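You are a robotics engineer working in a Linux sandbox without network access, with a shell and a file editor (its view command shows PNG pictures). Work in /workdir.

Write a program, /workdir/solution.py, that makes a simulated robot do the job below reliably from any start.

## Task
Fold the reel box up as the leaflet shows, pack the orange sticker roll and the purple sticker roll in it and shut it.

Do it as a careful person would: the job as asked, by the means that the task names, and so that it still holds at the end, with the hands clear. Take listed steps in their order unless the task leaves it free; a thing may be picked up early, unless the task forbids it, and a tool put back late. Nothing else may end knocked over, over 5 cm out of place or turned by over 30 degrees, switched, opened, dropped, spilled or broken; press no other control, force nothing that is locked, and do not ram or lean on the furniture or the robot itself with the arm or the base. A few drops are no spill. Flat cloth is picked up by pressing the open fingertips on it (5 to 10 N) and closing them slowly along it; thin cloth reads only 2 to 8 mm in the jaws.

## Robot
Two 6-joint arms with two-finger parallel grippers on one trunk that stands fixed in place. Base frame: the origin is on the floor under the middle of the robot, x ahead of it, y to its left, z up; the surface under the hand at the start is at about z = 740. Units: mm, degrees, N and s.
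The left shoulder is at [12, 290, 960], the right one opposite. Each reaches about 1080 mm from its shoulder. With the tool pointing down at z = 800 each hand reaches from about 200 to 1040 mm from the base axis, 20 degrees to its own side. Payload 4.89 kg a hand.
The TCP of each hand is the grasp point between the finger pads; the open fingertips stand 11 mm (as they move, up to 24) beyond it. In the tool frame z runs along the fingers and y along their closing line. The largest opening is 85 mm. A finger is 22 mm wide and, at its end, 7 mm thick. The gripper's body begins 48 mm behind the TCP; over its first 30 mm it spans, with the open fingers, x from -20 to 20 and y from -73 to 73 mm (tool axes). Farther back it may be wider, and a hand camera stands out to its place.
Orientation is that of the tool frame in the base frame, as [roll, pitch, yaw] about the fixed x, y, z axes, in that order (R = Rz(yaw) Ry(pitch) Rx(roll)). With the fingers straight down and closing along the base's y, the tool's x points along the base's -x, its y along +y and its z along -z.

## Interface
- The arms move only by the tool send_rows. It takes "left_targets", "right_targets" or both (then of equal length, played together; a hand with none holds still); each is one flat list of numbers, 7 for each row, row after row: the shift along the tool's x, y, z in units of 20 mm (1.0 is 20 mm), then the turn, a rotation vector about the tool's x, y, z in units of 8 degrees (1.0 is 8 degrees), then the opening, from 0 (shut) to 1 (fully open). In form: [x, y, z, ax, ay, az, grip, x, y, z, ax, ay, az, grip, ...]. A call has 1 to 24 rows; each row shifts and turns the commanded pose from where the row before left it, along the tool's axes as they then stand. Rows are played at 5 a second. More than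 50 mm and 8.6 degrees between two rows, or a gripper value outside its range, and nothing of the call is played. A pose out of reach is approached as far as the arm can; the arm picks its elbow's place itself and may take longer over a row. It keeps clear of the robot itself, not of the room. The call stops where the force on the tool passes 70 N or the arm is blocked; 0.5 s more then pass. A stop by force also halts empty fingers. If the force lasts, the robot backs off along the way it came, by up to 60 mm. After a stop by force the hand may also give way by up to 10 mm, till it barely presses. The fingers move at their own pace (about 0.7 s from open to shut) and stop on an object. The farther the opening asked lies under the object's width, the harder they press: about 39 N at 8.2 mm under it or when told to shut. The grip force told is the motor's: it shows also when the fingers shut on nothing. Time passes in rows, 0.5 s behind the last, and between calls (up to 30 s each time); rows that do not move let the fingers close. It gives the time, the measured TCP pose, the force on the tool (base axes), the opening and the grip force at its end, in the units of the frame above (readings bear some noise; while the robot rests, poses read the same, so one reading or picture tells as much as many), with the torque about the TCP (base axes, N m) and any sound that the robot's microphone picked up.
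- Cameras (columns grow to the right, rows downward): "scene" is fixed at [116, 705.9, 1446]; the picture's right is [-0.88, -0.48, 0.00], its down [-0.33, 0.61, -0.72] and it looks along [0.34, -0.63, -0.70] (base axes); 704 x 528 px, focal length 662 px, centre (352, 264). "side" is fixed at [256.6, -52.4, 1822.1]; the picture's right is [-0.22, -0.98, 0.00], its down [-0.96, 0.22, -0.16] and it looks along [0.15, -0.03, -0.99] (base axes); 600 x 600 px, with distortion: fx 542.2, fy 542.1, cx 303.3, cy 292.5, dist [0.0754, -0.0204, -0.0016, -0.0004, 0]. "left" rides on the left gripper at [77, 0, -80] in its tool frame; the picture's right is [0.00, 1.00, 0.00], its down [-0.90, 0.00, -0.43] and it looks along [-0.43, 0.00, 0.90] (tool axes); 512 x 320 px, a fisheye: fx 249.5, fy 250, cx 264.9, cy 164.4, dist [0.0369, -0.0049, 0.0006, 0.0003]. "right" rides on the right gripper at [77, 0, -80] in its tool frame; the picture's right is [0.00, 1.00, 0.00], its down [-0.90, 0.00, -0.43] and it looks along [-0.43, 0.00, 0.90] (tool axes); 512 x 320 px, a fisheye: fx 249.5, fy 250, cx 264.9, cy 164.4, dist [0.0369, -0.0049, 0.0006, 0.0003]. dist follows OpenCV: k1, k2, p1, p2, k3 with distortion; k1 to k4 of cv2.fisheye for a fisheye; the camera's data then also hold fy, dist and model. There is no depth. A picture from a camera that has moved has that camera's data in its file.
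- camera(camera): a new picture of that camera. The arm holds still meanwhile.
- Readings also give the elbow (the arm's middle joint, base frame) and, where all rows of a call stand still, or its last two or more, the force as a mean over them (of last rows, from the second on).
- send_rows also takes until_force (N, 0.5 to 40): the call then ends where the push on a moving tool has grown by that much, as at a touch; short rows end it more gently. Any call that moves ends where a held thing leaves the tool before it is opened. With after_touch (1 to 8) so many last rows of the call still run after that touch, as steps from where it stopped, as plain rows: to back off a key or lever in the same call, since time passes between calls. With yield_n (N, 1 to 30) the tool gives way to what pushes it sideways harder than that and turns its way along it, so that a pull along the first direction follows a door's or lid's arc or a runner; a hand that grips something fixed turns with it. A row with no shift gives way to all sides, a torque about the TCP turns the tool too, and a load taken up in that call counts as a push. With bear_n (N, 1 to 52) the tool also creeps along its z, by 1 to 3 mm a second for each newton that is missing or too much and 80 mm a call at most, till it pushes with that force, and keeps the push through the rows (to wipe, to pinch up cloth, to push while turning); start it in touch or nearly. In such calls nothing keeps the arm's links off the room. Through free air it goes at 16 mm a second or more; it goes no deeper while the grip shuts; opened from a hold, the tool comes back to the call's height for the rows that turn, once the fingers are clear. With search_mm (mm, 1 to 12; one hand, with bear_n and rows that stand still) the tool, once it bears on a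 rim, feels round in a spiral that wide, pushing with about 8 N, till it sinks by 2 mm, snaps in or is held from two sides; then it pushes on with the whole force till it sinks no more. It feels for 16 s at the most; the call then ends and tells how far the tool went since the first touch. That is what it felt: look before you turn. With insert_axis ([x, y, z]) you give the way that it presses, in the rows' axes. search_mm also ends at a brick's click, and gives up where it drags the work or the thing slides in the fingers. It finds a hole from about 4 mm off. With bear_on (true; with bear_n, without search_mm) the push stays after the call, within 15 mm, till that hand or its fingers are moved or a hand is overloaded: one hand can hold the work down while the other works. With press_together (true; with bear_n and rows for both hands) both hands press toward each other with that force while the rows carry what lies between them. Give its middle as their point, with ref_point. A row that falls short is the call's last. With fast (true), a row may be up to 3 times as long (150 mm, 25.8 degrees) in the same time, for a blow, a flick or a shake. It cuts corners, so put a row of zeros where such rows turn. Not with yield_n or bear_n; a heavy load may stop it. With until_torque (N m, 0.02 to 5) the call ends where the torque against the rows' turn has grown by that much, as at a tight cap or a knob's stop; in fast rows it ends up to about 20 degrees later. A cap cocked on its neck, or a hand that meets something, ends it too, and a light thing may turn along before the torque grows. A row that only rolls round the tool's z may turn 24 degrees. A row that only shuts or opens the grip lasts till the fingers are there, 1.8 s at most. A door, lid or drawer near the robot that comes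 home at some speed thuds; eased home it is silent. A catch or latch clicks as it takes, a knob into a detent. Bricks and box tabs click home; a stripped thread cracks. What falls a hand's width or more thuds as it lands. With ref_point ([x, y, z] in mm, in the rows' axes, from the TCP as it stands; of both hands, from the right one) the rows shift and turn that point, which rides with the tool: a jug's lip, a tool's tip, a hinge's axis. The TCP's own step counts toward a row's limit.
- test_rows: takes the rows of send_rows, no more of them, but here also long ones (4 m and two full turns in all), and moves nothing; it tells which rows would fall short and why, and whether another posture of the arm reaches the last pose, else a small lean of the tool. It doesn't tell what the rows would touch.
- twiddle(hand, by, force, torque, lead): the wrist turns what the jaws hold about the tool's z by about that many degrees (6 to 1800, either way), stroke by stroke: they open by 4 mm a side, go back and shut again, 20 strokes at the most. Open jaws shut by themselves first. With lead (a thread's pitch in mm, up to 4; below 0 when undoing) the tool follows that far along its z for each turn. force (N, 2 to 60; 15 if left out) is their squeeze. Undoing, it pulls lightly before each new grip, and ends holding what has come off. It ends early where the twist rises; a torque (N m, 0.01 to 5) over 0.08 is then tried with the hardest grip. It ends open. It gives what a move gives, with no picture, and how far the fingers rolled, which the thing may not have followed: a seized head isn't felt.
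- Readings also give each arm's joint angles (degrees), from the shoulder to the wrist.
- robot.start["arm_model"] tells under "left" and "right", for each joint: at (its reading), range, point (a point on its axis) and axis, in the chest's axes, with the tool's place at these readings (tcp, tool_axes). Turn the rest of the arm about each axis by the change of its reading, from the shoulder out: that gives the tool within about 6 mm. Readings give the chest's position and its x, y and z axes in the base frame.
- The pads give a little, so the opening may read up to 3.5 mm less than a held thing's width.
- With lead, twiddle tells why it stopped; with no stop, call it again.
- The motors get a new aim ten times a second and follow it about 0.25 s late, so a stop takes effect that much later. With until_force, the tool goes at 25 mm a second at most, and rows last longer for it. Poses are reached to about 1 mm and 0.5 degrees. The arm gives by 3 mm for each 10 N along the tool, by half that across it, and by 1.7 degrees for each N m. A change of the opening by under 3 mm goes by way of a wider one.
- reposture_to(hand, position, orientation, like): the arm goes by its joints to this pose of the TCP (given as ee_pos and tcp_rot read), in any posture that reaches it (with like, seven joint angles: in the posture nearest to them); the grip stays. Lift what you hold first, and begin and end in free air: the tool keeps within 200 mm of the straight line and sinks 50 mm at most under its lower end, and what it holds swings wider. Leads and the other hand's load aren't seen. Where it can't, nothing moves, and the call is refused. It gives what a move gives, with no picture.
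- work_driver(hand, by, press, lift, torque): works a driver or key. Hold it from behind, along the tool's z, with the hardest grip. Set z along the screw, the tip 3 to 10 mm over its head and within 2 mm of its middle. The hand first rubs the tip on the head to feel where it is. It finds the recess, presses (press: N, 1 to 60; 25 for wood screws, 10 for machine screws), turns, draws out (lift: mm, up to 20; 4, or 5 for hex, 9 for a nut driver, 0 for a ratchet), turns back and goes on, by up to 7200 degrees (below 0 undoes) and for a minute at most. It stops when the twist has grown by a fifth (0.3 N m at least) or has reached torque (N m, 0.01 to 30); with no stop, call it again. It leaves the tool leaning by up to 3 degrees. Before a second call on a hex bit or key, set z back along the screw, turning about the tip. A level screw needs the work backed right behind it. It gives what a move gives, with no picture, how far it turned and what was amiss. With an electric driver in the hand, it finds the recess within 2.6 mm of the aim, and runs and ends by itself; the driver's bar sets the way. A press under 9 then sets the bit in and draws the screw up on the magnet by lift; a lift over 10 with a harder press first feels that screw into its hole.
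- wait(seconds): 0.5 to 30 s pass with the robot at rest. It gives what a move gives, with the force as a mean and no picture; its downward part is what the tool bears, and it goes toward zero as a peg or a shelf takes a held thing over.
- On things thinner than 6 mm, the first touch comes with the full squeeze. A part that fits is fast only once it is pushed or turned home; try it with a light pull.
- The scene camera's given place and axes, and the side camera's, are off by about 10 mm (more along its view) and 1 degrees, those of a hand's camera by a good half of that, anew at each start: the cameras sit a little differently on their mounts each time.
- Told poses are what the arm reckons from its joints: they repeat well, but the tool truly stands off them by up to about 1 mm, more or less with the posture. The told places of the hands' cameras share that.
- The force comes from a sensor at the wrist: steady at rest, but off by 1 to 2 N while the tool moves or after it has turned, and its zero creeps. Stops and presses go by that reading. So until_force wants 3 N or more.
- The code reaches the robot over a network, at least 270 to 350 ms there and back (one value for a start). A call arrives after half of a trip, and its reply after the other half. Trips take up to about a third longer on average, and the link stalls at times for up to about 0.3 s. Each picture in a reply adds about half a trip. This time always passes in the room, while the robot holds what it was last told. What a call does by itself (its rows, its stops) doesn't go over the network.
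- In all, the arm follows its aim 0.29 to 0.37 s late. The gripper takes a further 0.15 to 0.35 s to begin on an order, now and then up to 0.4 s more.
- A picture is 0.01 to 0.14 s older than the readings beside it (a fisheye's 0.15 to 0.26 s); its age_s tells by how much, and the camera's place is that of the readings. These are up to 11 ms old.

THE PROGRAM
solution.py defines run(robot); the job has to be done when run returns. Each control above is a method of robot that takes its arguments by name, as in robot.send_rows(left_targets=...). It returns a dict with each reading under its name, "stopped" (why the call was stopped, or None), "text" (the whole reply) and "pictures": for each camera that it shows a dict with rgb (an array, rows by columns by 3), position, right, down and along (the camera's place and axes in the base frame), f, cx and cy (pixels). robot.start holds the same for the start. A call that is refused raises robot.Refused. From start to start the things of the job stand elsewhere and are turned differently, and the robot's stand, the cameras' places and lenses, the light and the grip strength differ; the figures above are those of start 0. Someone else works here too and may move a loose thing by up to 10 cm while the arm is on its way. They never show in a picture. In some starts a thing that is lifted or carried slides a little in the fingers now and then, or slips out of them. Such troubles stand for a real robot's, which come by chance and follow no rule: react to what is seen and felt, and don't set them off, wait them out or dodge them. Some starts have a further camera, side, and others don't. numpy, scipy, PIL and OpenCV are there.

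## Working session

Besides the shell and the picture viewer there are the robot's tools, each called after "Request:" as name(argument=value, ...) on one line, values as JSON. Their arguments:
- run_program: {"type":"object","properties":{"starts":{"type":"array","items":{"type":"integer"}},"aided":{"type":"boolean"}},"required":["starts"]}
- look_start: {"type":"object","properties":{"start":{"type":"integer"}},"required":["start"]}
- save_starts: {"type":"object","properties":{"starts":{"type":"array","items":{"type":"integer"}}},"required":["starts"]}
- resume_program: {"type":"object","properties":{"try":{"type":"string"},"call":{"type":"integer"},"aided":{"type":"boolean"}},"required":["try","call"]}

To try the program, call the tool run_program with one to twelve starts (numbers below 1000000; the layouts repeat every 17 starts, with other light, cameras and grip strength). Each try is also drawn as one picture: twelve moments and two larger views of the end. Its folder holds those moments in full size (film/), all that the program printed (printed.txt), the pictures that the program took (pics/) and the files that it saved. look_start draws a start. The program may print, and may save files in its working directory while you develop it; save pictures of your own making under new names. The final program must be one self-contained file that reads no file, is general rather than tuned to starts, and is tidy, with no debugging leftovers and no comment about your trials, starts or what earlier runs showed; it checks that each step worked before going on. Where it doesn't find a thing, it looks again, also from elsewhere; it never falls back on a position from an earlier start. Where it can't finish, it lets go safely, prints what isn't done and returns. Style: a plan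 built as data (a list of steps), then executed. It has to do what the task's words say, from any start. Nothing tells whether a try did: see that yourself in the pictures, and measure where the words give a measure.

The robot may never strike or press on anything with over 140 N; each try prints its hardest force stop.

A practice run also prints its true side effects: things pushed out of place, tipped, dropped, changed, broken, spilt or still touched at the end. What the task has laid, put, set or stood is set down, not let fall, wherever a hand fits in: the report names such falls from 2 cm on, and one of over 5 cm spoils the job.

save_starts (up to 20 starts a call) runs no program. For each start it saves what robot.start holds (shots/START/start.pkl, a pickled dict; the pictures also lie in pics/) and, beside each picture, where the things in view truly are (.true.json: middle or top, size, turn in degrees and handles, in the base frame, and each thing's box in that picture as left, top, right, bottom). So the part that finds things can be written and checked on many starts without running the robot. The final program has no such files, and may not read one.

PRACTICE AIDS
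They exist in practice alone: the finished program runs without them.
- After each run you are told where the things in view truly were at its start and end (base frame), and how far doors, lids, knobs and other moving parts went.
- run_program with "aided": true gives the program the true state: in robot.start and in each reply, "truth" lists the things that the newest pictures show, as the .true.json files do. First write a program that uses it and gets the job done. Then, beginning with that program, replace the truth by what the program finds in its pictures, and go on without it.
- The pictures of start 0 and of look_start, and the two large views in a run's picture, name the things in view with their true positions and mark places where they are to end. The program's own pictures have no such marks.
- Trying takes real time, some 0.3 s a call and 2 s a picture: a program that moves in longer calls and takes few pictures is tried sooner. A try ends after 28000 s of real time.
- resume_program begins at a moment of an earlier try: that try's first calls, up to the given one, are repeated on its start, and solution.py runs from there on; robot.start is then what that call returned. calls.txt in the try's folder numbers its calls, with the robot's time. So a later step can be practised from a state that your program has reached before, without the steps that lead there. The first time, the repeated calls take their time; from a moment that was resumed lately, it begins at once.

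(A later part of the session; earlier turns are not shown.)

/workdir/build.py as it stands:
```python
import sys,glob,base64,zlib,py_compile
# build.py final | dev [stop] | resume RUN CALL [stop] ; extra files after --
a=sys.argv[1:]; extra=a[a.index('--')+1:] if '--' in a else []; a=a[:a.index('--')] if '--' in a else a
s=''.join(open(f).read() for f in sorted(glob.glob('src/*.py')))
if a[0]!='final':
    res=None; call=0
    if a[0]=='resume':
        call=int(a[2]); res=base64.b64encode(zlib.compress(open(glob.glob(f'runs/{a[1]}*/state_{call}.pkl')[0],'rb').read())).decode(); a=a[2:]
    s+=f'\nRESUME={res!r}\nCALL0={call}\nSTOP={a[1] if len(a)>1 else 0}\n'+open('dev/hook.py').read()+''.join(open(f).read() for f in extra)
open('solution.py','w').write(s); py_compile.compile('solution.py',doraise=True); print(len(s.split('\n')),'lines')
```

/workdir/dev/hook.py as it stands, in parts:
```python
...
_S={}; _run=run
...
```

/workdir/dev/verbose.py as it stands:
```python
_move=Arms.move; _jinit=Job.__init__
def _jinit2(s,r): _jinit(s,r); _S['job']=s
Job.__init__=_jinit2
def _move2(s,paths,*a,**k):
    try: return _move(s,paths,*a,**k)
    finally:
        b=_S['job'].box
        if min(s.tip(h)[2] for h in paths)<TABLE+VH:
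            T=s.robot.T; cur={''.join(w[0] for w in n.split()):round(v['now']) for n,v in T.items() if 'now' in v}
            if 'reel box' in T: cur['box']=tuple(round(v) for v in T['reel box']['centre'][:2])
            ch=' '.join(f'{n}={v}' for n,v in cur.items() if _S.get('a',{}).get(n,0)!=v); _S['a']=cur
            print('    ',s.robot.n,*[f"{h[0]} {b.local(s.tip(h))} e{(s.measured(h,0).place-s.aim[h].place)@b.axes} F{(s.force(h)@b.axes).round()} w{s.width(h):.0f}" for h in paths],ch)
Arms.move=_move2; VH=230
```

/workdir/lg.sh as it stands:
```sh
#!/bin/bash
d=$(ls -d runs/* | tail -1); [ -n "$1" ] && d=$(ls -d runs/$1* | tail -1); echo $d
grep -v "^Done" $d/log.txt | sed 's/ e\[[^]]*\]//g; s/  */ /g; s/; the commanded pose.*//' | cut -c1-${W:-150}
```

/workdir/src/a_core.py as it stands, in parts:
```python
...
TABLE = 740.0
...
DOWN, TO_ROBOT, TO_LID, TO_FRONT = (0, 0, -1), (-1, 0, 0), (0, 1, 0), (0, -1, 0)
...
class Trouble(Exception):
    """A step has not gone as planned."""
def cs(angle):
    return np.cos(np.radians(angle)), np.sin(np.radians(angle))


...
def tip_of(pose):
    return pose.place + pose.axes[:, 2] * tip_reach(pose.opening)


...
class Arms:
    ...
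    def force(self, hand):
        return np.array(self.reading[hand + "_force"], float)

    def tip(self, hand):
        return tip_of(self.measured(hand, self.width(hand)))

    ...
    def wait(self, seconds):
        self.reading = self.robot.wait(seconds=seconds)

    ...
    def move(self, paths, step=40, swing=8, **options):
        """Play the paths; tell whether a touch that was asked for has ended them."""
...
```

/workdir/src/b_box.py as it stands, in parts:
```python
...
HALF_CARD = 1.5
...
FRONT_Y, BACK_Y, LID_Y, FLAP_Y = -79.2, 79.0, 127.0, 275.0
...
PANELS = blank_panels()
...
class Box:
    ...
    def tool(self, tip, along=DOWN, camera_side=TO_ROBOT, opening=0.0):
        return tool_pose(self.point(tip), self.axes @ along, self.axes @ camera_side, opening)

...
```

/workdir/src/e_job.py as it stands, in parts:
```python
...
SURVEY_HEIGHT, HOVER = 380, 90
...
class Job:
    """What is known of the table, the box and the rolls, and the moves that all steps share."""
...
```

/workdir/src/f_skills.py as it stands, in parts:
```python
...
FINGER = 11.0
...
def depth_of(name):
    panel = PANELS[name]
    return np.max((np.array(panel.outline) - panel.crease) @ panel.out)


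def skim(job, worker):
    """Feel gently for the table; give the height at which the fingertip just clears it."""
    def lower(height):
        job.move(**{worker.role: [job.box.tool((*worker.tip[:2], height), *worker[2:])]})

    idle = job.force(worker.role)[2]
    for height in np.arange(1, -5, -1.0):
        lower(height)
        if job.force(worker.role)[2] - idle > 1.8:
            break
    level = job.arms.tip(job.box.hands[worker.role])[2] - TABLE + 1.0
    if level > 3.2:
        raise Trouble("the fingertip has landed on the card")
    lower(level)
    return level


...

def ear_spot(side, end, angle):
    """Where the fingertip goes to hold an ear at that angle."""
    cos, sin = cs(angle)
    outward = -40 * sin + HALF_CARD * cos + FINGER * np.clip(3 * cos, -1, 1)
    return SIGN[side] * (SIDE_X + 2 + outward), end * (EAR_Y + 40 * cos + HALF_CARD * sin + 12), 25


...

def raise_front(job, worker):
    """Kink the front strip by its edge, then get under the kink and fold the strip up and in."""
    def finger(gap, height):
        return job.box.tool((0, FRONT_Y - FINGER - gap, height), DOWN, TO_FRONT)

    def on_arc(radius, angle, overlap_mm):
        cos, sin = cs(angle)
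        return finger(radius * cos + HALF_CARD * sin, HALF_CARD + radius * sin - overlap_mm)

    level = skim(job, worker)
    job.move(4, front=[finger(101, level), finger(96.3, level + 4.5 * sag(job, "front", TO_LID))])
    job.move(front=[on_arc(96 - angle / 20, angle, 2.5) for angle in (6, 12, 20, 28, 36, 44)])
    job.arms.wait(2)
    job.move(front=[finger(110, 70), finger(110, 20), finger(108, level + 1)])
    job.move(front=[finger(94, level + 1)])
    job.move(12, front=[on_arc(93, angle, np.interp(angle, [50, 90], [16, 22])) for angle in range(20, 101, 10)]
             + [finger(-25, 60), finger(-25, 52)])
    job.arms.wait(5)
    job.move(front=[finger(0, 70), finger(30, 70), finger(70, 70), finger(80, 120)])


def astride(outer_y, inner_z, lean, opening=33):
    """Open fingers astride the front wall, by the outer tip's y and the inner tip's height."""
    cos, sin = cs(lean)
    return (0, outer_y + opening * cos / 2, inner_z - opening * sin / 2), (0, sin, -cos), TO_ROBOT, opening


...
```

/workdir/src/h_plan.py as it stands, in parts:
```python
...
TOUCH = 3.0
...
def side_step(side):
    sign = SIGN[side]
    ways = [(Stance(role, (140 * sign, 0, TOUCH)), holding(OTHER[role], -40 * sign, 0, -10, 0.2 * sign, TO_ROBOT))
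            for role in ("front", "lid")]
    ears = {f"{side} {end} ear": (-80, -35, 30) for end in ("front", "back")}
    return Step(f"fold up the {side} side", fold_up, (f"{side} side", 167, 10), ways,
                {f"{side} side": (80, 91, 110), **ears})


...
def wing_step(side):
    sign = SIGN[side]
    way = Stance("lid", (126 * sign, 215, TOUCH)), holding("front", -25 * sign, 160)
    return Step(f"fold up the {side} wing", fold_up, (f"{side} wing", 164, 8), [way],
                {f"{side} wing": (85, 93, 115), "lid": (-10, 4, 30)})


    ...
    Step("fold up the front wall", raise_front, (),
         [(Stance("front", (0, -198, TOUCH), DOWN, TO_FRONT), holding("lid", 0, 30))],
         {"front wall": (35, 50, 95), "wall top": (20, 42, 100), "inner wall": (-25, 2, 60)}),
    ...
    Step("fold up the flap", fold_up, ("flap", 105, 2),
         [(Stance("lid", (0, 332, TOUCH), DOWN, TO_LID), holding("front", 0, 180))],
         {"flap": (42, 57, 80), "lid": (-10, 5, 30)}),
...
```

```bash
cd /workdir && for s in 0 4 6 11; do ./lg.sh 040_start$s; done; ls runs | tail -20
```

```text
runs/040_start0
# 0 find the blank and the rolls call 0 t 0 
# 1 fold up the far side call 21 t 28 [27.]
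 glance q0.94 [0.4 0.8 0.1]
 look q0.99 [328.4 63.7 -16.6] [-0.6 -0.3 -0.6] fs=96/95 ffe=-43/-43 fbe=-43/-43
# 2 fold up the near side call 42 t 82 [-18.]
 slide [328.4 63.7 -16.6] -> [398.4 203.7 -21.6]
 glance q0.96 [0.2 0.4 0.1]
 TEXT 50 102.8 ['stopped in row 10 (right hand): the held thing left the tool
 low agreement 0.18 [382.7 196.5 -20.8] {}
 look q0.99 [351.2 103.4 -17.3] [ 0.2 0.4 -0.3]
 glance q0.97 [0.5 0. 0.1]
 look q0.99 [353.2 103. -17.3] [ 0.2 0. -0.3] ns=94/94 nfe=-40/-39 nbe=-39/-39
# 3 fold in the far front ear call 82 t 169 [66.]
 glance q0.90 [ 1.2 0.5 -0.1]
 look q0.99 [353.1 103.3 -17.4] [ 0.1 0.3 -0.4] ffe=89/90 fs=87/86
# 4 fold in the near front ear call 95 t 198 [-14.]
 slide [353.1 103.3 -17.4] -> [393.1 193.3 -22.4]
 glance q0.96 [0.1 0.3 0.1]
 TEXT 104 219.5 ['stopped in row 3 (right hand): the held thing left the tool
Trouble with 'fold in the near front ear': stopped in row 3 (right hand): the held thing left the tool
 low agreement 0.35 [370. 136.9 -20. ] {'near front ear': 5, 'near side': 136}
 look q0.99 [378.8 160. -19.9] [-0.2 0. 0.1] nfe=-40/-39 ns=94/94
# 4 fold in the near front ear call 113 t 232 [9.]
 glance q0.96 [ 0.1 -0.3 0.3]
 look q0.99 [379.9 160.1 -19.7] [-0.1 0.1 0.3] nfe=89/92 ns=85/85
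# 5 fold in the far back ear call 126 t 262 [27.]
 glance q0.96 [0.7 0.1 0. ]
 look q0.99 [380. 160. -19.7] [0. 0. 0.3] fbe=87/91 fs=87/86
# 6 fold in the near back ear call 139 t 292 [89.]
 glance q0.95 [-0. 0.3 0. ]
 look q0.99 [380. 160.5 -19.7] [-0. 0.5 0.3] nbe=86/91 ns=85/85
# 7 set the far side upright call 152 t 320 [45.]
 glance q0.94 [0.4 0.4 0.1]
 look q0.99 [380.1 160.8 -19.7] [ 0.1 -0.2 0.3] fs=93/92
# 8 set the near side upright call 163 t 342 [63.]
 glance q0.97 [-0. 0.3 0. ]
 look q0.99 [380.2 161. -19.7] [ 0.2 -0. 0.3] ns=92/92
# 9 fold up the front wall call 174 t 364 [101.]
 glance q0.90 [-0. 1.3 0.1]
 look q0.98 [381.7 162.4 -20. ] [-0.3 0.4 -0. ] fw=27/34 wt=58/10 iw=7/54
Trouble with 'fold up the front wall': the front wall stands at 27 degrees
 look q0.98 [381.7 162.2 -20. ] [-0.3 0.2 0. ] fw=28/34 wt=56/10 iw=9/54
# 9 fold up the front wall call 201 t 414 [102.]
 glance q0.39 [-0.1 0.1 -0. ]
Trouble with 'fold up the front wall': the box has moved
 look q0.98 [381.7 162. -20. ] [-0.3 0. -0. ] fw=29/34 wt=53/10 iw=11/54
# 9 fold up the front wall call 209 t 424 [102.]
 glance q0.27 [-0.2 -0.8 -0. ]
Trouble with 'fold up the front wall': the box has moved
 look q0.98 [381.9 162. -20. ] [-0.1 0. 0. ] fw=29/34 wt=52/10 iw=12/54
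# 9 fold up the front wall call 217 t 435 [102.]
 glance q0.23 [-0.4 0.2 -0.2]
Trouble with 'fold up the front wall': the box has moved
Not done: fold up the front wall; roll the inner wall over and click its tabs in; fold up the far wing; fold up the near wing; fold up the flap; raise
runs/040_start4
# 0 find the blank and the rolls call 0 t 0 
# 1 fold up the far side call 21 t 28 [45.]
 glance q0.94 [ 0.6 -0. 0. ]
 look q0.99 [731.3 169.7 -61.5] [ 0.3 -0.3 -0.5] fs=96/95 ffe=-42/-42 fbe=-42/-42
# 2 fold up the near side call 42 t 83 [34.]
 glance q0.97 [ 0.7 -1. -0.1]
 look q0.99 [733. 168.9 -61.4] [ 0. -0.1 -0.4] ns=95/94 nfe=-41/-41 nbe=-41/-41
# 3 fold in the far front ear call 64 t 137 [-25.]
 slide [733. 168.9 -61.4] -> [683. 118.9 -36.4]
 glance q0.97 [-0.1 -0.7 0.1]
 look q0.87 [695.5 136.5 -52.8] [ 0.5 -0.5 0.2]
 glance q0.91 [ 1. -0.6 -0.2]
 look q0.99 [695.4 137.1 -53.1] [ 0.4 0.1 -0.1] ffe=89/91 fs=87/86
# 4 fold in the near front ear call 90 t 197 [36.]
 glance q0.96 [-0.2 -0.4 0.2]
 look q0.99 [697.2 136.1 -52.7] [0.2 0.1 0.3] nfe=87/91 ns=85/85
# 5 fold in the far back ear call 103 t 226 [33.]
 glance q0.96 [ 0.3 -0.8 0.1]
 look q0.99 [697.6 136. -52.7] [0.6 0. 0.3] fbe=86/90 fs=87/86
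# 6 fold in the near back ear call 116 t 257 [86.]
 glance q0.97 [ 0.1 -0.3 -0.1]
 look q0.99 [697.4 136. -52.7] [ 0.4 -0. 0.3] nbe=88/90 ns=85/85
# 7 set the far side upright call 129 t 286 [68.]
 glance q0.93 [0.8 0.2 0.1]
 look q0.99 [698. 135.8 -52.7] [-0. -0.2 0.3] fs=92/92
# 8 set the near side upright call 140 t 309 [86.]
 glance q0.97 [ 0.5 0.3 -0. ]
 look q0.99 [698.9 135.4 -52.5] [-0.1 -0.6 -0.5] ns=92/92
# 9 fold up the front wall call 151 t 334 [45.]
 glance q0.94 [0.5 1. 0. ]
 look q0.99 [701.1 136.9 -53. ] [ 0.1 -0.1 -0. ] fw=-0/0 wt=21/7 iw=-8/5
Trouble with 'fold up the front wall': the front wall stands at -0 degrees
 look q0.99 [701.3 137. -53. ] [ 0.3 0. -0. ] fw=2/0 wt=20/7 iw=-13/5
# 9 fold up the front wall call 178 t 384 [49.]
 glance q0.94 [0.2 0.8 0.1]
 look q0.99 [702.6 137.1 -53.2] [ 0.6 0.1 -0.2] fw=52/51 wt=28/37 iw=17/8
# 10 roll the inner wall over and click its tabs in call 201 t 431 [136.]
 glance q0.98 [-1.1 0.1 -0.1]
 TEXT 213 469.2 ['heard: click, click']
 look q0.99 [704.7 137.2 -53.4] [ 0.7 0.2 -0.4] fw=89/89 wt=90/85 iw=90/94
# 11 fold up the far wing call 219 t 480 [-15.]
 slide [704.7 137.2 -53.4] -> [674.7 97.2 -33.4]
 glance q0.97 [-0. 0.9 -0.2]
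 TEXT 228 503.6 ['stopped in row 3 (right hand): the held thing left the tool
Trouble with 'fold up the far wing': stopped in row 3 (right hand): the held thing left the tool
 TEXT 229 506.0 ["stopped in row 7 (right hand): the force on the tool changed by as much as was asked
 look q0.99 [678.6 106.8 -45.2] [ 0.6 -0.2 -0.2] fw=1/0 l=0/0
# 11 fold up the far wing call 235 t 516 [17.]
 glance q0.95 [ 0.1 -0.4 0.1]
 look q0.99 [680.4 107. -44.4] [ 0.4 -0. -0.4] fw=3/2 l=0/0
Trouble with 'fold up the far wing': the far wing stands at 3 degrees
 look q0.99 [680.4 106.9 -44.4] [ 0.4 -0.1 -0.4] fw=4/2 l=0/0
# 11 fold up the far wing call 261 t 572 [17.]
 glance q0.94 [ 0.2 -0.7 0.2]
 look q0.99 [681.4 107.1 -43.6] [ 0.4 0.1 -0.6] fw=16/15 l=0/0
Trouble with 'fold up the far wing': the far wing stands at 16 degrees
 look q0.99 [681.5 107. -43.6] [ 0.5 0. -0.6] fw=18/15 l=0/0
# 11 fold up the far wing call 289 t 633 [18.]
 glance q0.95 [-0.1 -0.7 0.2]
 look q0.97 [682.3 107.1 -43.5] [ 0.3 0.1 -0.5] fw=94/94 l=0/0
# 12 fold up the near wing call 307 t 676 [46.]
 glance q0.97 [-0.3 -0.3 -0.2]
 look q0.97 [683.2 107.5 -44.2] [ 0.2 -0.5 -0.2] nw=1/0 l=0/0
Trouble with 'fold up the near wing': the near wing stands at 1 degrees
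 look q0.97 [683.3 107.6 -44.2] [ 0.3 -0.4 -0.2] nw=1/0 l=0/0
# 12 fold up the near wing call 334 t 734 [46.]
 glance q0.97 [-0.7 -0.6 -0.1]
 look q0.95 [682.9 109.3 -45.5] [ 0.9 -0.7 -0.5] nw=93/93 l=0/0
# 13 fold up the flap call 357 t 787 [28.]
 glance q0.89 [-0.9 -0.4 0.1]
 look q0.97 [683.3 109.8 -45.4] [ 0.3 -0.2 -0.4] f=59/58 l=0/0
# 14 raise the back wall call 379 t 832 [-30.]
 slide [683.3 109.8 -45.4] -> [653.3 109.8 -35.4]
 glance q0.98 [ 0.1 1.2 -0.3]
 look q0.97 [660. 112.5 -42.4] [-0. -0.5 -0.4]
 glance q0.95 [-0.5 -0. -0.1]
 look q0.99 [661.2 113.2 -42.3] [ 0.2 0.2 -0.3] bw=36/38 l=3/-0 f=42/48
# 15 pack the orange roll call 409 t 907 
Trouble with 'pack the orange roll': the orange roll has moved
 look q0.99 [661.1 112.9 -42.3] [ 0.1 -0.1 -0.3]
# 15 pack the orange roll call 419 t 926 
Trouble with 'pack the orange roll': the orange roll has moved
 look q0.99 [661.3 113.4 -42.3] [ 0.3 0.4 -0.3]
# 15 pack the orange roll call 432 t 949 
Trouble with 'pack the orange roll': the orange roll has moved
 look q0.99 [661.3 113. -42.3] [ 0.3 -0. -0.3]
# 15 pack the orange roll call 445 t 972 
 glance q0.85 [ 0.5 1.3 -0.3]
 TEXT 460 1004.3 ["stopped in row 7 (right hand): the force on the tool changed by as much as was asked
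 look q0.99 [661.5 113.2 -42.3] [ 0.5 0.2 -0.3]
# 16 pack the purple roll call 466 t 1014 
 glance q0.96 [ 0.1 0.4 -0.4]
 TEXT 481 1046.0 ["stopped in row 7 (right hand): the force on the tool changed by as much as was asked
 look q0.99 [661.1 112.9 -42.3] [ 0.1 -0.1 -0.3]
# 17 shut the lid call 487 t 1056 [-28.]
 TEXT 488 1059.4 ['left hand out of reach, approached as far as the arm can: row 4 (row 4: joint 3 at its end (1 is at the shoulder); short by 14.0 mm
 TEXT 490 1062.3 ['left hand out of reach, approached as far as the arm can: row 1 (row 1: joint 3 at its end (1 is at the shoulder); short by 20.0 mm
 TEXT 492 1064.8 ['left hand out of reach, approached as far as the arm can: row 1 (row 1: joint 3 at its end (1 is at the shoulder); short by 20.0 mm
Trouble with 'shut the lid': a hand cannot reach its place
 look q0.99 [661.1 113. -42.3] [ 0.1 0. -0.3] bw=37/38 l=1/-0 f=42/48
# 17 shut the lid call 498 t 1071 [-28.]
 TEXT 499 1074.9 ['left hand out of reach, approached as far as the arm can: row 4 (row 4: joint 3 at its end (1 is at the shoulder); short by 13.0 mm
 TEXT 501 1077.4 ['left hand out of reach, approached as far as the arm can: row 1 (row 1: joint 3 at its end (1 is at the shoulder); short by 20.0 mm
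 TEXT 503 1080.0 ['left hand out of reach, approached as far as the arm can: row 1 (row 1: joint 3 at its end (1 is at the shoulder); short by 20.0 mm
Trouble with 'shut the lid': a hand cannot reach its place
 look q0.99 [661.3 113.1 -42.3] [ 0.3 0.1 -0.3] bw=37/38 l=1/-0 f=43/48
# 17 shut the lid call 509 t 1087 [-28.]
 TEXT 510 1091.4 ['left hand out of reach, approached as far as the arm can: row 4 (row 4: joint 3 at its end (1 is at the shoulder); short by 13.0 mm
 TEXT 512 1094.0 ['left hand out of reach, approached as far as the arm can: row 1 (row 1: joint 3 at its end (1 is at the shoulder); short by 20.0 mm
 TEXT 514 1096.5 ['left hand out of reach, approached as far as the arm can: row 1 (row 1: joint 3 at its end (1 is at the shoulder); short by 20.0 mm
Trouble with 'shut the lid': a hand cannot reach its place
 look q0.99 [661.4 113.2 -42.3] [ 0.4 0.2 -0.3] bw=37/38 l=2/-0 f=42/48
# 17 shut the lid call 520 t 1103 [-29.]
 TEXT 521 1106.3 ['left hand out of reach, approached as far as the arm can: row 4 (row 4: joint 3 at its end (1 is at the shoulder); short by 14.0 mm
 TEXT 523 1108.9 ['left hand out of reach, approached as far as the arm can: row 1 (row 1: joint 3 at its end (1 is at the shoulder); short by 20.0 mm
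 TEXT 525 1111.5 ['left hand out of reach, approached as far as the arm can: row 1 (row 1: joint 3 at its end (1 is at the shoulder); short by 20.0 mm
Trouble with 'shut the lid': a hand cannot reach its place
Not done: shut the lid
runs/040_start6
# 0 find the blank and the rolls call 0 t 0 
# 1 fold up the far side call 21 t 26 [44.]
 glance q0.95 [0.3 0.7 0. ]
 look q0.99 [ 726.7 91. -169.4] [-0.3 -0. -0.4] fs=95/95 ffe=-40/-41 fbe=-41/-41
# 2 fold up the near side call 43 t 80 [30.]
 glance q0.97 [1.1 0. 0. ]
 look q0.99 [ 728.8 90.8 -169.2] [-0.2 -0.2 -0.2] ns=5/4 nfe=-1/0 nbe=-0/0
Trouble with 'fold up the near side': the near side stands at 5 degrees
 look q0.99 [ 728.9 90.6 -169.2] [-0.1 -0.4 -0.2] ns=5/4 nfe=-1/0 nbe=-0/0
# 2 fold up the near side call 70 t 139 [31.]
 glance q0.97 [0.6 0.1 0.1]
 look q0.99 [ 731.3 91. -169. ] [ 0.3 -0. 0. ] ns=95/94 nfe=-40/-40 nbe=-40/-40
# 3 fold in the far front ear call 93 t 194 [64.]
 glance q0.94 [0.5 0.2 0. ]
 look q0.99 [ 730.8 90.7 -168.8] [-0.2 -0.3 0.2] ffe=89/91 fs=85/84
# 4 fold in the near front ear call 106 t 223 [124.]
 glance q0.97 [ 0.3 -0. -0. ]
 look q0.99 [ 731.6 90.9 -169. ] [-0.4 -0.1 0. ] nfe=90/91 ns=85/84
# 5 fold in the far back ear call 119 t 251 [-7.]
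 slide [ 731.6 90.9 -169. ] -> [ 701.6 100.9 -164. ]
 glance q0.97 [0. 0.6 0.1]
 look q0.99 [ 708.6 96.4 -166.4] [-0.4 0.4 -0.4]
 glance q0.95 [ 0.7 -0.1 0.1]
 look q0.99 [ 708.8 96. -166.5] [-0.2 0. -0.5] fbe=89/90 fs=87/87
# 6 fold in the near back ear call 145 t 306 [20.]
 glance q0.97 [-0.1 0.2 0.1]
 look q0.99 [ 708.7 96.4 -166.5] [-0.3 -0.6 -0.5] nbe=87/91 ns=86/86
# 7 set the far side upright call 158 t 336 [91.]
 glance q0.94 [0.4 0.2 0. ]
 look q0.99 [ 708.6 96.5 -166.4] [-0.4 -0.5 -0.4] fs=93/92
# 8 set the near side upright call 169 t 358 [179.]
 glance q0.97 [ 0.8 -0.1 0.2]
 look q0.99 [ 709. 96.4 -166.5] [-0. -0.6 -0.5] ns=93/92
# 9 fold up the front wall call 180 t 381 [135.]
 glance q0.91 [-0. -0.2 0. ]
 look q0.99 [ 711. 95.1 -166.3] [-0. -0.9 -0.3] fw=0/0 wt=18/2 iw=-8/12
Trouble with 'fold up the front wall': the front wall stands at 0 degrees
 look q0.99 [ 711. 95.2 -166.3] [-0. -0.8 -0.3] fw=2/0 wt=17/2 iw=-10/12
# 9 fold up the front wall call 206 t 431 [133.]
 glance q0.91 [ 0.7 -0.6 0.1]
 look q0.99 [ 712.3 95.2 -166. ] [ 0.3 -0.8 -0. ] fw=50/51 wt=31/33 iw=17/14
# 10 roll the inner wall over and click its tabs in call 229 t 478 [132.]
 glance q0.98 [ 0. -1. 0.2]
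 TEXT 241 515.7 ['heard: click, click']
 look q0.99 [ 714.1 95.9 -165.9] [ 0.1 -0.1 0.1] fw=89/89 wt=91/87 iw=90/92
# 11 fold up the far wing call 247 t 526 [18.]
 glance q0.94 [0.3 0.2 0.2]
 look q0.97 [ 715.7 96.4 -166.3] [-0.3 0.4 -0.3] fw=96/96 l=0/0
# 12 fold up the near wing call 267 t 577 [21.]
 glance q0.97 [ 0.4 -0.1 -0. ]
 look q0.98 [ 716.5 96.5 -165.7] [-0.5 0.5 0.3] nw=0/0 l=0/0
Trouble with 'fold up the near wing': the near wing stands at 0 degrees
 look q0.98 [ 716.5 96.4 -165.7] [-0.5 0.4 0.3] nw=1/0 l=0/0
# 12 fold up the near wing call 293 t 633 [24.]
 glance q0.97 [ 0.4 -0.2 -0.1]
 look q0.98 [ 716.4 96.5 -164.9] [-0.6 0.5 0.1] nw=1/0 l=0/0
Trouble with 'fold up the near wing': the near wing stands at 1 degrees
 look q0.98 [ 716.4 96.3 -164.9] [-0.6 0.3 0.1] nw=1/0 l=0/0
# 12 fold up the near wing call 319 t 689 [27.]
 glance q0.97 [ 0. -0.2 -0.1]
 look q0.98 [ 717.3 96.7 -164.2] [-0.7 -0.3 -0.2] nw=3/2 l=0/0
Trouble with 'fold up the near wing': the near wing stands at 3 degrees
 look q0.97 [ 717.2 96.7 -164.2] [-0.8 -0.3 -0.2] nw=3/2 l=0/0
# 12 fold up the near wing call 347 t 749 [31.]
 glance q0.97 [ 0.3 -0.2 -0.1]
 look q0.98 [ 717.6 96.7 -163.5] [-0.4 -0.3 -0.5] nw=2/2 l=0/0
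Trouble with 'fold up the near wing': the near wing stands at 2 degrees
Not done: fold up the near wing; fold up the flap; raise the back wall; pack the orange roll; pack the purple roll; shut the lid
runs/040_start11
# 0 find the blank and the rolls call 0 t 0 
# 1 fold up the far side call 21 t 25 [-4.]
 slide [397.6 117.9 -9.5] -> [387.6 277.9 -19.5]
 glance q0.97 [-0.2 0.6 -0. ]
 TEXT 29 44.5 ['stopped in row 4 (right hand): the held thing left the tool
 low agreement 0.1 [398.2 274.9 -20.4] {}
 look q0.99 [397.4 125.2 -10. ] [1.4 0.2 0. ]
 slide [397.4 125.2 -10. ] -> [387.4 275.2 -20. ]
 glance q0.97 [-0.2 0.3 0. ]
 TEXT 46 74.9 ['stopped in row 3 (right hand): the held thing left the tool
 low agreement 0.11 [398.3 281.8 -20.8] {}
 look q0.99 [396.2 132. -10.5] [ 1.2 0. -0.5]
 slide [396.2 132. -10.5] -> [386.2 282. -20.5]
 glance q0.97 [-0.1 0.5 0.1]
 TEXT 63 106.3 ['stopped in row 5 (right hand): the held thing left the tool
 low agreement 0.11 [400. 300.9 -22.2] {}
 look q0.99 [394. 151.3 -11.8] [1. 0.3 0.2]
 glance q0.95 [0.1 0.4 0.1]
 look q0.99 [394.1 151.8 -11.8] [1.1 0.8 0.2] fs=96/95 ffe=-42/-42 fbe=-42/-42
# 2 fold up the near side call 94 t 170 [27.]
 glance q0.97 [0.6 0.8 0. ]
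 look q0.99 [397. 151.8 -11.8] [1. 0.8 0.2] ns=95/95 nfe=-41/-42 nbe=-42/-42
# 3 fold in the far front ear call 116 t 224 [56.]
 glance q0.93 [-0.1 -0.4 0.1]
 look q0.99 [396.9 152.1 -11.8] [0.9 0.1 0.2] ffe=91/92 fs=87/86
# 4 fold in the near front ear call 129 t 256 [38.]
 glance q0.97 [-0.1 -0.2 -0. ]
 look q0.99 [397.7 152.2 -11.7] [0.7 0.2 0.3] nfe=90/91 ns=86/86
# 5 fold in the far back ear call 142 t 284 [13.]
 glance q0.96 [0.2 0.3 0.1]
 look q0.99 [397.7 152.1 -11.7] [0.7 0.1 0.3] fbe=87/91 fs=87/86
# 6 fold in the near back ear call 155 t 313 [86.]
 glance q0.97 [ 0.1 0.7 -0. ]
 look q0.99 [398. 152.3 -11.7] [1. 0.3 0.3] nbe=90/91 ns=86/85
# 7 set the far side upright call 168 t 344 [29.]
 glance q0.94 [-0.2 0.4 0. ]
 look q0.99 [397.9 152.4 -11.7] [0.9 0.4 0.3] fs=93/92
# 8 set the near side upright call 179 t 367 [76.]
 glance q0.97 [-0.2 0.8 -0. ]
 look q0.99 [398.2 152.7 -11.7] [1.2 0.7 0.3] ns=92/92
# 9 fold up the front wall call 190 t 390 [73.]
 glance q0.90 [-0.9 0.2 0.1]
 look q0.99 [399.2 154.3 -12.1] [ 1.2 0.3 -0.1] fw=26/34 wt=58/10 iw=8/54
Trouble with 'fold up the front wall': the front wall stands at 26 degrees
 look q0.98 [399.4 154.5 -12.1] [ 1.4 0.5 -0.1] fw=25/34 wt=58/10 iw=7/54
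# 9 fold up the front wall call 217 t 439 [76.]
 glance q0.44 [-0.1 0. -0.5]
Trouble with 'fold up the front wall': the box has moved
 look q0.98 [399.3 154.4 -12.1] [ 1.3 0.4 -0.1] fw=26/34 wt=58/10 iw=7/54
# 9 fold up the front wall call 225 t 450 [75.]
 glance q0.50 [2.9 7.3 0.4]
Trouble with 'fold up the front wall': the box has moved
 look q0.98 [399.3 154.4 -12.1] [ 1.3 0.4 -0.1] fw=25/34 wt=58/10 iw=7/54
# 9 fold up the front wall call 233 t 461 [74.]
 glance q0.37 [-0.6 -0.3 -0.2]
Trouble with 'fold up the front wall': the box has moved
Not done: fold up the front wall; roll the inner wall over and click its tabs in; fold up the far wing; fold up the near wing; fold up the flap; raise
024_start7
025_start7
026_start7
027_start7
028_start7
029_start7
031_start11
032_start0
032_start4
032_start6
034_start7
035_start7
036_start7
037_start7
038_start7
039_start7
040_start0
040_start11
040_start4
040_start6
```

```bash
cd /workdir && cat > /tmp/x.py <<'EOF'

_jm=Job.move
def _jm2(s,step=40,swing=8,**paths):
    if len(paths)==1 and _S.get('split',1):
        (r,p),=paths.items()
        if 15<len(p)<22 and len({id(q) for q in p})>0 and tip_of(p[0])[2]<TABLE+10 and not _S.get('did'):
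            _S['did']=1
            for q in p: _jm(s,step,swing,**{r:[q]})
            raise SystemExit
    _jm(s,step,swing,**paths)
Job.move=_jm2
_run2=run
def run(robot):
    try: _run2(robot)
    except SystemExit: pass
EOF
python3 build.py resume 040_start6 267 13 -- dev/verbose.py /tmp/x.py
```

```text
1272 lines
```

Request:
resume_program(try="040_start6", call=267, aided=true)

```text
start 6: the program ran to its end; ended at 624 s after 34 calls; force stops 0; side effects: reel box lid is still touched; picture: runs/041_start6/film.png
truly, at the start (base frame, mm): reel box middle [727.0, 91.0, 741.0], turned -169.0 degrees; sticker roll middle [533.0, 25.0, 750.0], turned 76.0 degrees; reel box inside top [727.0, 90.0, 743.0], turned -169.0 degrees; sticker roll middle [595.0, -106.0, 750.0], turned 57.0 degrees; reel box inner wall middle [698.0, 246.0, 741.0], turned to 0.0 degrees (shut 90.0, open 0.0); reel box wall top middle [703.0, 220.0, 741.0], turned to -0.0 degrees (shut 90.0, open 0.0); reel box lid flap middle [781.0, -198.0, 741.0], turned to 0.0 degrees (shut 90.0, open 0.0); reel box front wall middle [708.0, 193.0, 741.0], turned to -0.0 degrees (shut 90.0, open 0.0); reel box right lid wing middle [678.0, -126.0, 741.0], turned to 0.0 degrees (shut 90.0, open 0.0); reel box right front ear middle [611.0, 177.0, 741.0], turned to -0.0 degrees (shut 90.0, open 0.0); reel box left front ear middle [804.0, 213.0, 741.0], turned to -0.0 degrees (shut 90.0, open 0.0); reel box lid middle [764.0, -106.0, 741.0], turned to 0.0 degrees (shut 90.0, open 0.0); reel box right back ear middle [650.0, -28.0, 741.0], turned to 0.0 degrees (shut 90.0, open 0.0); reel box left lid wing middle [851.0, -93.0, 741.0], turned to 0.0 degrees (shut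 90.0, open 0.0); reel box right side middle [630.0, 73.0, 741.0], turned to -0.0 degrees (shut 90.0, open 0.0); reel box left side middle [823.0, 110.0, 741.0], turned to -0.0 degrees (shut 90.0, open 0.0)
truly, at the end (base frame, mm): reel box middle [718.0, 96.0, 742.0], turned -165.0 degrees; sticker roll middle [533.0, 25.0, 750.0], turned 76.0 degrees; reel box inside top [719.0, 94.0, 743.0], turned -165.0 degrees; sticker roll middle [595.0, -106.0, 750.0], turned 57.0 degrees; reel box right lid wing middle [685.0, -124.0, 742.0], turned to 1.0 degrees (shut 90.0, open 0.0); reel box back wall middle [744.0, -4.0, 741.0], turned to -0.2 degrees (shut 90.0, open 0.0); reel box lid middle [769.0, -99.0, 741.0], turned to 0.2 degrees (shut 90.0, open 0.0); reel box left lid wing middle [835.0, -85.0, 760.0], turned to 96.1 degrees (shut 90.0, open 0.0); reel box left back ear middle [782.0, 34.0, 765.0], turned to 89.9 degrees (shut 90.0, open 0.0); reel box right back ear middle [692.0, 11.0, 765.0], turned to 90.4 degrees (shut 90.0, open 0.0); reel box lid flap middle [793.0, -189.0, 742.0], turned to 0.2 degrees (shut 90.0, open 0.0); reel box left side middle [789.0, 115.0, 766.0], turned to 91.5 degrees (shut 90.0, open 0.0); reel box right side middle [647.0, 78.0, 766.0], turned to 91.5 degrees (shut 90.0, open 0.0); reel box inner wall middle [700.0, 166.0, 766.0], turned to 92.5 degrees (shut 90.0, open 0.0); reel box left front ear middle [742.0, 181.0, 765.0], turned to 89.6 degrees (shut 90.0, open 0.0); reel box wall top middle [699.0, 170.0, 790.0], turned to 86.6 degrees (shut 90.0, open 0.0)
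truly, parts that move: reel box inner wall turns from 90 (shut) to 0 (open) degrees: 0 at the start, -1.6 to 109.3 on the way, 92.5 at the end; reel box wall top turns from 90 (shut) to 0 (open) degrees: -0 at the start, -0.2 to 97.9 on the way, 86.6 at the end; reel box lid flap turns from 90 (shut) to 0 (open) degrees: 0 at the start, 0 to 0.2 on the way, 0.2 at the end; reel box front wall turns from 90 (shut) to 0 (open) degrees: -0 at the start, -0.3 to 90.6 on the way, 89.4 at the end; reel box right lid wing turns from 90 (shut) to 0 (open) degrees: 0 at the start, 0 to 13.7 on the way, 1 at the end; reel box right front ear turns from 90 (shut) to 0 (open) degrees: -0 at the start, -71.3 to 157.2 on the way, 89.6 at the end; reel box left front ear turns from 90 (shut) to 0 (open) degrees: -0 at the start, -72.7 to 158.9 on the way, 89.6 at the end; reel box lid turns from 90 (shut) to 0 (open) degrees: 0 at the start, -0.3 to 0.3 on the way, 0.2 at the end
```

```bash
cd /workdir && cat runs/041_start6/log.txt | cut -c1-200
```

```text
Done: skip
Done: skip
Done: skip
Done: skip
Done: skip
Done: skip
Done: skip
Done: skip
Done: skip
Done: skip
Done: skip
Done: skip
# 12 fold up the near wing call 267 t 578 [21.]
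     268 r [-126.5  214.4   90.2] e[-0.5 -0.5  0.2] F[-0. -0.  1.] w0 l [ 25.1 160.2  89.9] e[ 0.1  0.2 -0.1] F[-0. -1.  0.] w0 wt=87 fw=89 iw=92 rfe=90 lfe=90 llw=96 rs=92 ls=92 rbe=90 lbe=90 box=(71
  glance q0.97 [ 0.5 -0.2 -0.1]
     271 r [-126.2  214.6   22.7] e[-0.2 -0.4 -0.3] F[-0.  0.  0.] w0 l [ 25.2 159.9   9.9] e[ 0.2 -0.2 -0.1] F[ 0. -0.  0.] w0 
     272 r [-125.6  214.5    3.6] e[ 0.3 -0.4  0.6] F[-0. -0. -0.] w0 l [ 25.3 160.    6.3] e[ 0.3 -0.1 16.2] F[-8. -5. 30.] w0 
     273 r [-126.5  214.2    1. ] e[-0.5 -0.7 -0. ] F[ 0. -1.  0.] w0 
     274 r [-126.4  214.7    0.6] e[-0.4 -0.3  0.6] F[-0. -0.  0.] w0 
     275 r [-126.4  215.1   -0.4] e[-0.4  0.1  0.6] F[-0. -1.  1.] w0 
     276 r [-126.4  214.8   -0.4] e[-0.4 -0.2  1.6] F[-1.  1.  4.] w0 
     277 r [-126.3  215.3    0.1] e[-0.3  0.3 -0.5] F[-0. -0.  0.] w0 
     278 r [-119.3  214.9    0.7] e[-1.8 -0.1 -0.6] F[-5.  1.  0.] w0 box=(717, 96)
     279 r [-117.5  215.8    1. ] e[-3.3  0.7 -1.2] F[-9.  1. -0.] w0 rlw=1 box=(718, 96)
     280 r [-115.5  216.1    1. ] e[-3.8  1.  -1.8] F[-12.   4.  -0.] w0 
     281 r [-115.3  216.1    1. ] e[-4.9  1.1 -2.1] F[-13.   4.   0.] w0 
     282 r [-115.1  216.2    4.3] e[-4.8  1.1 -2.5] F[-13.   4.  -0.] w0 rlw=5 box=(719, 96)
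     283 r [-114.   216.     7.6] e[-4.2  1.  -2.7] F[-11.   3.  -2.] w0 rlw=10
     284 r [-113.5  215.9   10.8] e[-4.5  0.9 -3. ] F[-11.   3.  -1.] w0 rlw=14 box=(718, 96)
     285 r [-107.7  215.    16.5] e[-0.2  0.  -0.6] F[-0. -0. -1.] w0 rlw=1
     286 r [-105.6  214.5   20. ] e[ 0.5 -0.5 -0.2] F[-0. -1.  0.] w0 
     287 r [-104.1  214.9   22.5] e[ 0.4 -0.1 -0.7] F[-1. -0. -0.] w0 
     288 r [-103.2  214.8   25.3] e[-0.7 -0.2 -0.5] F[-0. -1. -0.] w0 
     289 r [-100.7  214.6   27.9] e[-0.4 -0.4 -0.3] F[-0. -1. -0.] w0 
     290 r [-97.5 214.8  30.4] e[ 0.3 -0.2  0.1] F[-0. -0. -0.] w0 
     291 r [-95.9 214.9  31.7] e[-0.6 -0.1 -0.4] F[ 0. -1. -0.] w0 
     292 r [-93.3 214.4  33.3] e[-0.8 -0.6 -0.2] F[ 0. -0. -0.] w0 
     293 r [-89.8 214.3  34.1] e[-0.2 -0.6 -0.5] F[-1. -1. -0.] w0 
     294 r [-89.9 214.2  34.1] e[-0.3 -0.8 -0.5] F[-0. -0. -0.] w0 
     295 r [-89.9 214.2  34.1] e[-0.3 -0.8 -0.5] F[-0. -0. -0.] w0 
     296 r [-89.9 214.2  34.1] e[-0.3 -0.8 -0.5] F[-0. -0. -1.] w0 
     297 r [-89.9 214.2  34.1] e[-0.3 -0.8 -0.5] F[-0. -0. -1.] w0 
     298 r [-89.9 214.2  34.1] e[-0.3 -0.8 -0.5] F[-0. -0. -1.] w0 
     299 r [-100.3  215.    43.5] e[ 0.1  0.1 -0.4] F[-0. -1.  0.] w0 
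     300 r [-128.4  215.4   39.4] e[-0.1  0.4 -0.5] F[-0. -1. -0.] w0 
     301 r [-128.5  214.6   11.3] e[-0.1 -0.4 -0.7] F[-0. -1. -0.] w0 
```

```bash
cd /workdir && python3 - <<'EOF'
import re
s=open('src/f_skills.py').read()
a=s.index('def skim(job, worker):'); b=s.index('def ear_spot(')
s=s[:a]+'''def feel_table(job, worker):
    """Lower the fingertip gently till it touches the table; give the height at which it does."""
    def lower(height):
        job.move(**{worker.role: [job.box.tool((*worker.tip[:2], height), *worker[2:])]})

    idle = job.force(worker.role)[2]
    for height in np.arange(1, -5, -1.0):
        lower(height)
        if job.force(worker.role)[2] - idle > 1.8:
            break
    level = job.arms.tip(job.box.hands[worker.role])[2] - TABLE
    if level > 2.2:
        raise Trouble("the fingertip has landed on the card")
    lower(level + 0.3)
    return level


def fold_up(job, worker, name, overbend, seconds):
    """Lift a panel by friction on its edge, get under it, fold it well past its place and hold it."""
    role, depth = worker.role, depth_of(name)
    crease, out = (np.array([*pair, 0]) for pair in PANELS[name][1:3])
    level, idle = feel_table(job, worker), job.force(role)

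    def load():
        return (job.force(role) - idle) @ out

    def finger(gap, height):
        return job.box.tool(crease + out * (gap + FINGER) + (0, 0, height), DOWN, worker.camera_side)

    def on_edge(angle):
        cos, sin = cs(angle)
        return finger((depth - press) * cos, level + (depth - 3) * sin)

    def under_edge(angle):
        cos, sin = cs(angle)
        return finger((depth - 3) * cos + HALF_CARD * sin, max((depth - 5) * sin - 2, level + 1.5))

    def on_face(angle):
        cos, sin = cs(angle)
        radius = depth - (6 if name.endswith("side") else 8)
        return finger((depth if angle < 90 else radius) * cos + HALF_CARD * sin,
                      radius * sin + HALF_CARD * (1 - cos))

    for _ in range(3 if job.box.folds[name] < 20 else 0):
        press = -1.0
        while press < 12 and load() < 13:
            press += min((16 - load()) / 2.5, 3.5)
            job.move(2, **{role: [on_edge(0)]})
        job.move(**{role: [on_edge(angle) for angle in range(6, 37, 6)]})
        lifted = load() > 3
        job.move(**{role: [on_edge(angle) for angle in (*range(42, 73, 6), *[72] * 5) if lifted]
                    + [finger(depth / 2, depth + 4), finger(depth + 8, depth), finger(depth + 8, 12)]})
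        job.move(3, **{role: [finger(depth + 5, level + 1.5)]})
        if lifted:
            break
    job.move(**{role: [under_edge(angle) for angle in range(0, 49, 8)]
                + [on_face(angle) for angle in np.linspace(60, overbend, 14)]})
    job.arms.wait(seconds)
    job.move(**{role: [on_face(angle) for angle in np.linspace(min(overbend, 140), 50, 6)] + [finger(40, HOVER)]})


'''+s[b:]
a=s.index('def raise_front(job, worker):'); b=s.index('def astride(')
s=s[:a]+'''def raise_front(job, worker):
    """Lift the front strip by its edge, get under it, fold the wall up and the strip in over it."""
    def finger(gap, height, lean=0):
        """The fingertip's inner corner at that gap from the crease and that height."""
        cos, sin = cs(lean)
        return job.box.tool((0, FRONT_Y - gap - FINGER * cos, height - FINGER * sin), (0, sin, -cos), TO_FRONT)

    def on_arc(radius, angle, lean=0):
        cos, sin = cs(angle)
        return finger(radius * cos + HALF_CARD * sin, level + radius * sin, lean)

    level = feel_table(job, worker)
    job.move(2, front=[finger(96.3, level)])
    job.move(front=[on_arc(96 - angle / 20, angle) for angle in (6, 12, 20, 28, 36, 44)])
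    job.arms.wait(2)
    job.move(front=[finger(110, 70), finger(112, 30, 25), finger(108, 12, 25)])
    job.move(12, front=[finger(46, 14, 25)]
             + [on_arc(42, angle, np.interp(angle, [65, 95], [25, 0])) for angle in range(25, 96, 10)])
    job.arms.wait(2)
    job.move(12, front=[finger(1, 66), finger(-12, 68), finger(-25, 60), finger(-25, 52)])
    job.arms.wait(5)
    job.move(front=[finger(0, 70), finger(30, 70), finger(70, 70), finger(80, 120)])


'''+s[b:]
open('src/f_skills.py','w').write(s)
s=open('src/h_plan.py').read()
s=s.replace('(140 * sign, 0, TOUCH)','(137 * sign, 0, TOUCH)').replace('(126 * sign, 215, TOUCH)','(124 * sign, 210, TOUCH)').replace('(0, 332, TOUCH)','(0, 329.5, TOUCH)').replace('(0, -198, TOUCH)','(0, -195, TOUCH)')
open('src/h_plan.py','w').write(s)
EOF
cat > dev/split.py <<'EOF'

_jm=Job.move
def _jm2(s,step=40,swing=8,**paths):
    if len(paths)==1:
        (r,p),=paths.items()
        for q in p: _jm(s,step,swing,**{r:[q]})
    else: _jm(s,step,swing,**paths)
Job.move=_jm2
ATTEMPTS=1
EOF
python3 build.py resume 040_start0 174 11 -- dev/verbose.py dev/split.py
```

```text
1267 lines
```

Request:
resume_program(try="040_start0", call=174, aided=true)

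```text
start 0: the program ran to its end; ended at 435 s after 45 calls; force stops 0; side effects: none; picture: runs/042_start0/film.png
truly, at the start (base frame, mm): reel box middle [329.0, 63.0, 741.0], turned -17.0 degrees; sticker roll middle [436.0, -152.0, 750.0], turned -94.0 degrees; reel box inside top [329.0, 65.0, 743.0], turned -17.0 degrees; sticker roll middle [472.0, -287.0, 750.0], turned -150.0 degrees; leaflet middle [707.0, 197.0, 873.0], turned -108.0 degrees; reel box right back ear middle [452.0, 134.0, 741.0], turned to 0.0 degrees (shut 90.0, open 0.0); reel box right side middle [423.0, 35.0, 741.0], turned to -0.0 degrees (shut 90.0, open 0.0); reel box right lid wing middle [471.0, 234.0, 741.0], turned to 0.0 degrees (shut 90.0, open 0.0); reel box back wall middle [358.0, 162.0, 741.0], turned to -0.0 degrees (shut 90.0, open 0.0); reel box right front ear middle [393.0, -65.0, 741.0], turned to -0.0 degrees (shut 90.0, open 0.0); reel box lid middle [386.0, 256.0, 741.0], turned to 0.0 degrees (shut 90.0, open 0.0); reel box front wall middle [299.0, -36.0, 741.0], turned to -0.0 degrees (shut 90.0, open 0.0); reel box lid flap middle [413.0, 346.0, 741.0], turned to 0.0 degrees (shut 90.0, open 0.0); reel box left back ear middle [264.0, 190.0, 741.0], turned to 0.0 degrees (shut 90.0, open 0.0); reel box wall top middle [292.0, -62.0, 741.0], turned to -0.0 degrees (shut 90.0, open 0.0); reel box left lid wing middle [303.0, 284.0, 741.0], turned to 0.0 degrees (shut 90.0, open 0.0)
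truly, at the end (base frame, mm): reel box middle [382.0, 162.0, 741.0], turned -20.0 degrees; sticker roll middle [436.0, -152.0, 750.0], turned -94.0 degrees; reel box inside top [383.0, 163.0, 743.0], turned -20.0 degrees; sticker roll middle [472.0, -287.0, 750.0], turned -150.0 degrees; reel box left front ear middle [315.0, 106.0, 765.0], turned to 91.8 degrees (shut 90.0, open 0.0); reel box right front ear middle [398.0, 75.0, 765.0], turned to 89.4 degrees (shut 90.0, open 0.0); reel box front wall middle [347.0, 64.0, 742.0], turned to 0.3 degrees (shut 90.0, open 0.0); reel box lid middle [451.0, 351.0, 742.0], turned to -0.3 degrees (shut 90.0, open 0.0); reel box wall top middle [338.0, 39.0, 742.0], turned to 1.5 degrees (shut 90.0, open 0.0); reel box left side middle [313.0, 186.0, 766.0], turned to 91.9 degrees (shut 90.0, open 0.0); reel box right side middle [451.0, 137.0, 766.0], turned to 91.9 degrees (shut 90.0, open 0.0); reel box inner wall middle [329.0, 13.0, 742.0], turned to -1.5 degrees (shut 90.0, open 0.0); reel box left back ear middle [364.0, 248.0, 765.0], turned to 90.6 degrees (shut 90.0, open 0.0); reel box right back ear middle [451.0, 217.0, 765.0], turned to 90.5 degrees (shut 90.0, open 0.0); reel box left lid wing middle [369.0, 384.0, 742.0], turned to 0.2 degrees (shut 90.0, open 0.0); reel box right lid wing middle [534.0, 324.0, 742.0], turned to 0.2 degrees (shut 90.0, open 0.0)
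truly, parts that move: reel box right back ear turns from 90 (shut) to 0 (open) degrees: 0 at the start, -76 to 156.1 on the way, 90.5 at the end; reel box right side turns from 90 (shut) to 0 (open) degrees: -0 at the start, -0 to 160 on the way, 91.9 at the end; reel box right lid wing turns from 90 (shut) to 0 (open) degrees: 0 at the start, 0 to 0.2 on the way, 0.2 at the end; reel box back wall turns from 90 (shut) to 0 (open) degrees: -0 at the start, -0.2 to 0.4 on the way, 0.2 at the end; reel box right front ear turns from 90 (shut) to 0 (open) degrees: -0 at the start, -76 to 156.5 on the way, 89.4 at the end; reel box lid turns from 90 (shut) to 0 (open) degrees: 0 at the start, -0.4 to 0.1 on the way, -0.3 at the end; reel box front wall turns from 90 (shut) to 0 (open) degrees: -0 at the start, -0.1 to 13 on the way, 0.3 at the end; reel box lid flap turns from 90 (shut) to 0 (open) degrees: 0 at the start, 0 to 0.3 on the way, 0.3 at the end
Trouble with 'fold up the front wall': the front wall stands at -0 degrees
Not done: fold up the front wall; roll the inner wall over and click its tabs in
```

```bash
cd /workdir && ./lg.sh
```

```text
runs/042_start0
# 9 fold up the front wall call 174 t 365 [102.]
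 175 r [ -0. -196.3 89.4] F[ 0. -0. 3.] w0 l [-0.4 30. 89.8] F[-0. 0. -1.] w0 lfe=92 rfe=90 ls=92 rs=92 rbe=90 lbe=91 box=(380, 161)
 glance q0.90 [ 0.1 1. -0. ]
 178 r [ 0.5 -195.4 23.5] F[-0. -0. 0.] w0 l [-0.3 30.3 9.8] F[-0. -1. 1.] w0 
 179 r [ 0.2 -195.4 3.5] F[-0. -0. 0.] w0 l [-0.1 30.5 6.4] F[-9. -5. 52.] w0 
 180 r [ -0.2 -195.7 1. ] F[ 0. -0. 0.] w0 
 181 r [ 0.3 -195.3 0.3] F[-0. 0. 0.] w0 
 182 r [ -0.2 -195.6 -0.4] F[-1. -1. 2.] w0 
 183 r [ -0.1 -195.6 -0.4] F[-2. -2. 5.] w0 
 184 r [ 0.1 -195.3 -0.2] F[-0. 0. 0.] w0 box=(381, 161)
 185 r [ -0.4 -190.7 -0.4] F[ -1. -11. 3.] w0 
 186 r [ -0.6 -189.7 9.2] F[ 1. -11. 0.] w0 fw=3 wt=3 iw=2
 187 r [ -0.5 -187.7 18.6] F[ 1. -10. 1.] w0 fw=4 wt=7 iw=6
 188 r [ -0.5 -183.3 31.7] F[-1. -8. 2.] w0 fw=8 wt=12 iw=11 box=(381, 162)
 189 r [ -0.6 -177. 44.4] F[ 0. -7. 2.] w0 fw=13 wt=15 iw=14
 190 r [ 0. -168. 54.9] F[-0. 0. -0.] w0 fw=1 wt=1 iw=-2
 191 r [ -0.2 -159.5 65.3] F[-0. 0. -0.] w0 
 193 r [ -0.8 -200.6 69.9] F[0. 0. 0.] w0 box=(382, 162)
 194 r [ -0. -201.5 25.3] F[-1. 2. -0.] w0 wt=2
 195 r [ -0.3 -197.8 7.4] F[-1. 2. -0.] w0 
 196 r [ -0.7 -135.6 9.7] F[-1. 2. -0.] w0 fw=0
 197 r [ -0.4 -128.5 12.3] F[-1. 1. -1.] w0 
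 198 r [ -0.9 -125.1 18.7] F[-1. 1. -1.] w0 
 199 r [ -0.6 -120.1 24.5] F[-1. 1. -0.] w0 
 200 r [ -0.5 -114.7 29.9] F[-1. 2. -1.] w0 
 201 r [ -0.5 -108.2 32.9] F[-1. 1. -1.] w0 
 202 r [ -0.9 -102.6 37.6] F[-1. 1. -0.] w0 
 203 r [ -0.5 -96.2 39.7] F[-1. 1. -0.] w0 
 204 r [ -0.6 -88.8 41.9] F[-1. -0. 0.] w0 rfe=89
 206 r [ -0.4 -91.7 66.5] F[-0. 0. -0.] w0 
 207 r [ -0.5 -78.8 68.2] F[-0. 0. 0.] w0 
 208 r [ -0.9 -65.5 60.2] F[-0. 0. -0.] w0 
 209 r [ -1.3 -65.9 51.9] F[-0. -0. 0.] w0 
 211 r [ -0.5 -90.2 70.3] F[-0. 0. 0.] w0 box=(382, 161)
 212 r [ -0.8 -121. 70.5] F[-0. 0. -0.] w0 
 213 r [ 0.3 -160.4 70.4] F[-0. 1. -0.] w0 
 214 r [ -0.1 -170.6 119.7] F[ 0. -0. -0.] w0 
 215 l [-0. 30.4 89.7] F[-0. -0. -0.] w0 box=(382, 162)
 look q0.99 [382.3 161.5 -20. ] [ 0.3 -0.5 -0. ] fw=-0/0 wt=12/2 iw=-11/-2
Trouble with 'fold up the front wall': the front wall stands at -0 degrees
Not done: fold up the front wall; roll the inner wall over and click its tabs in
```

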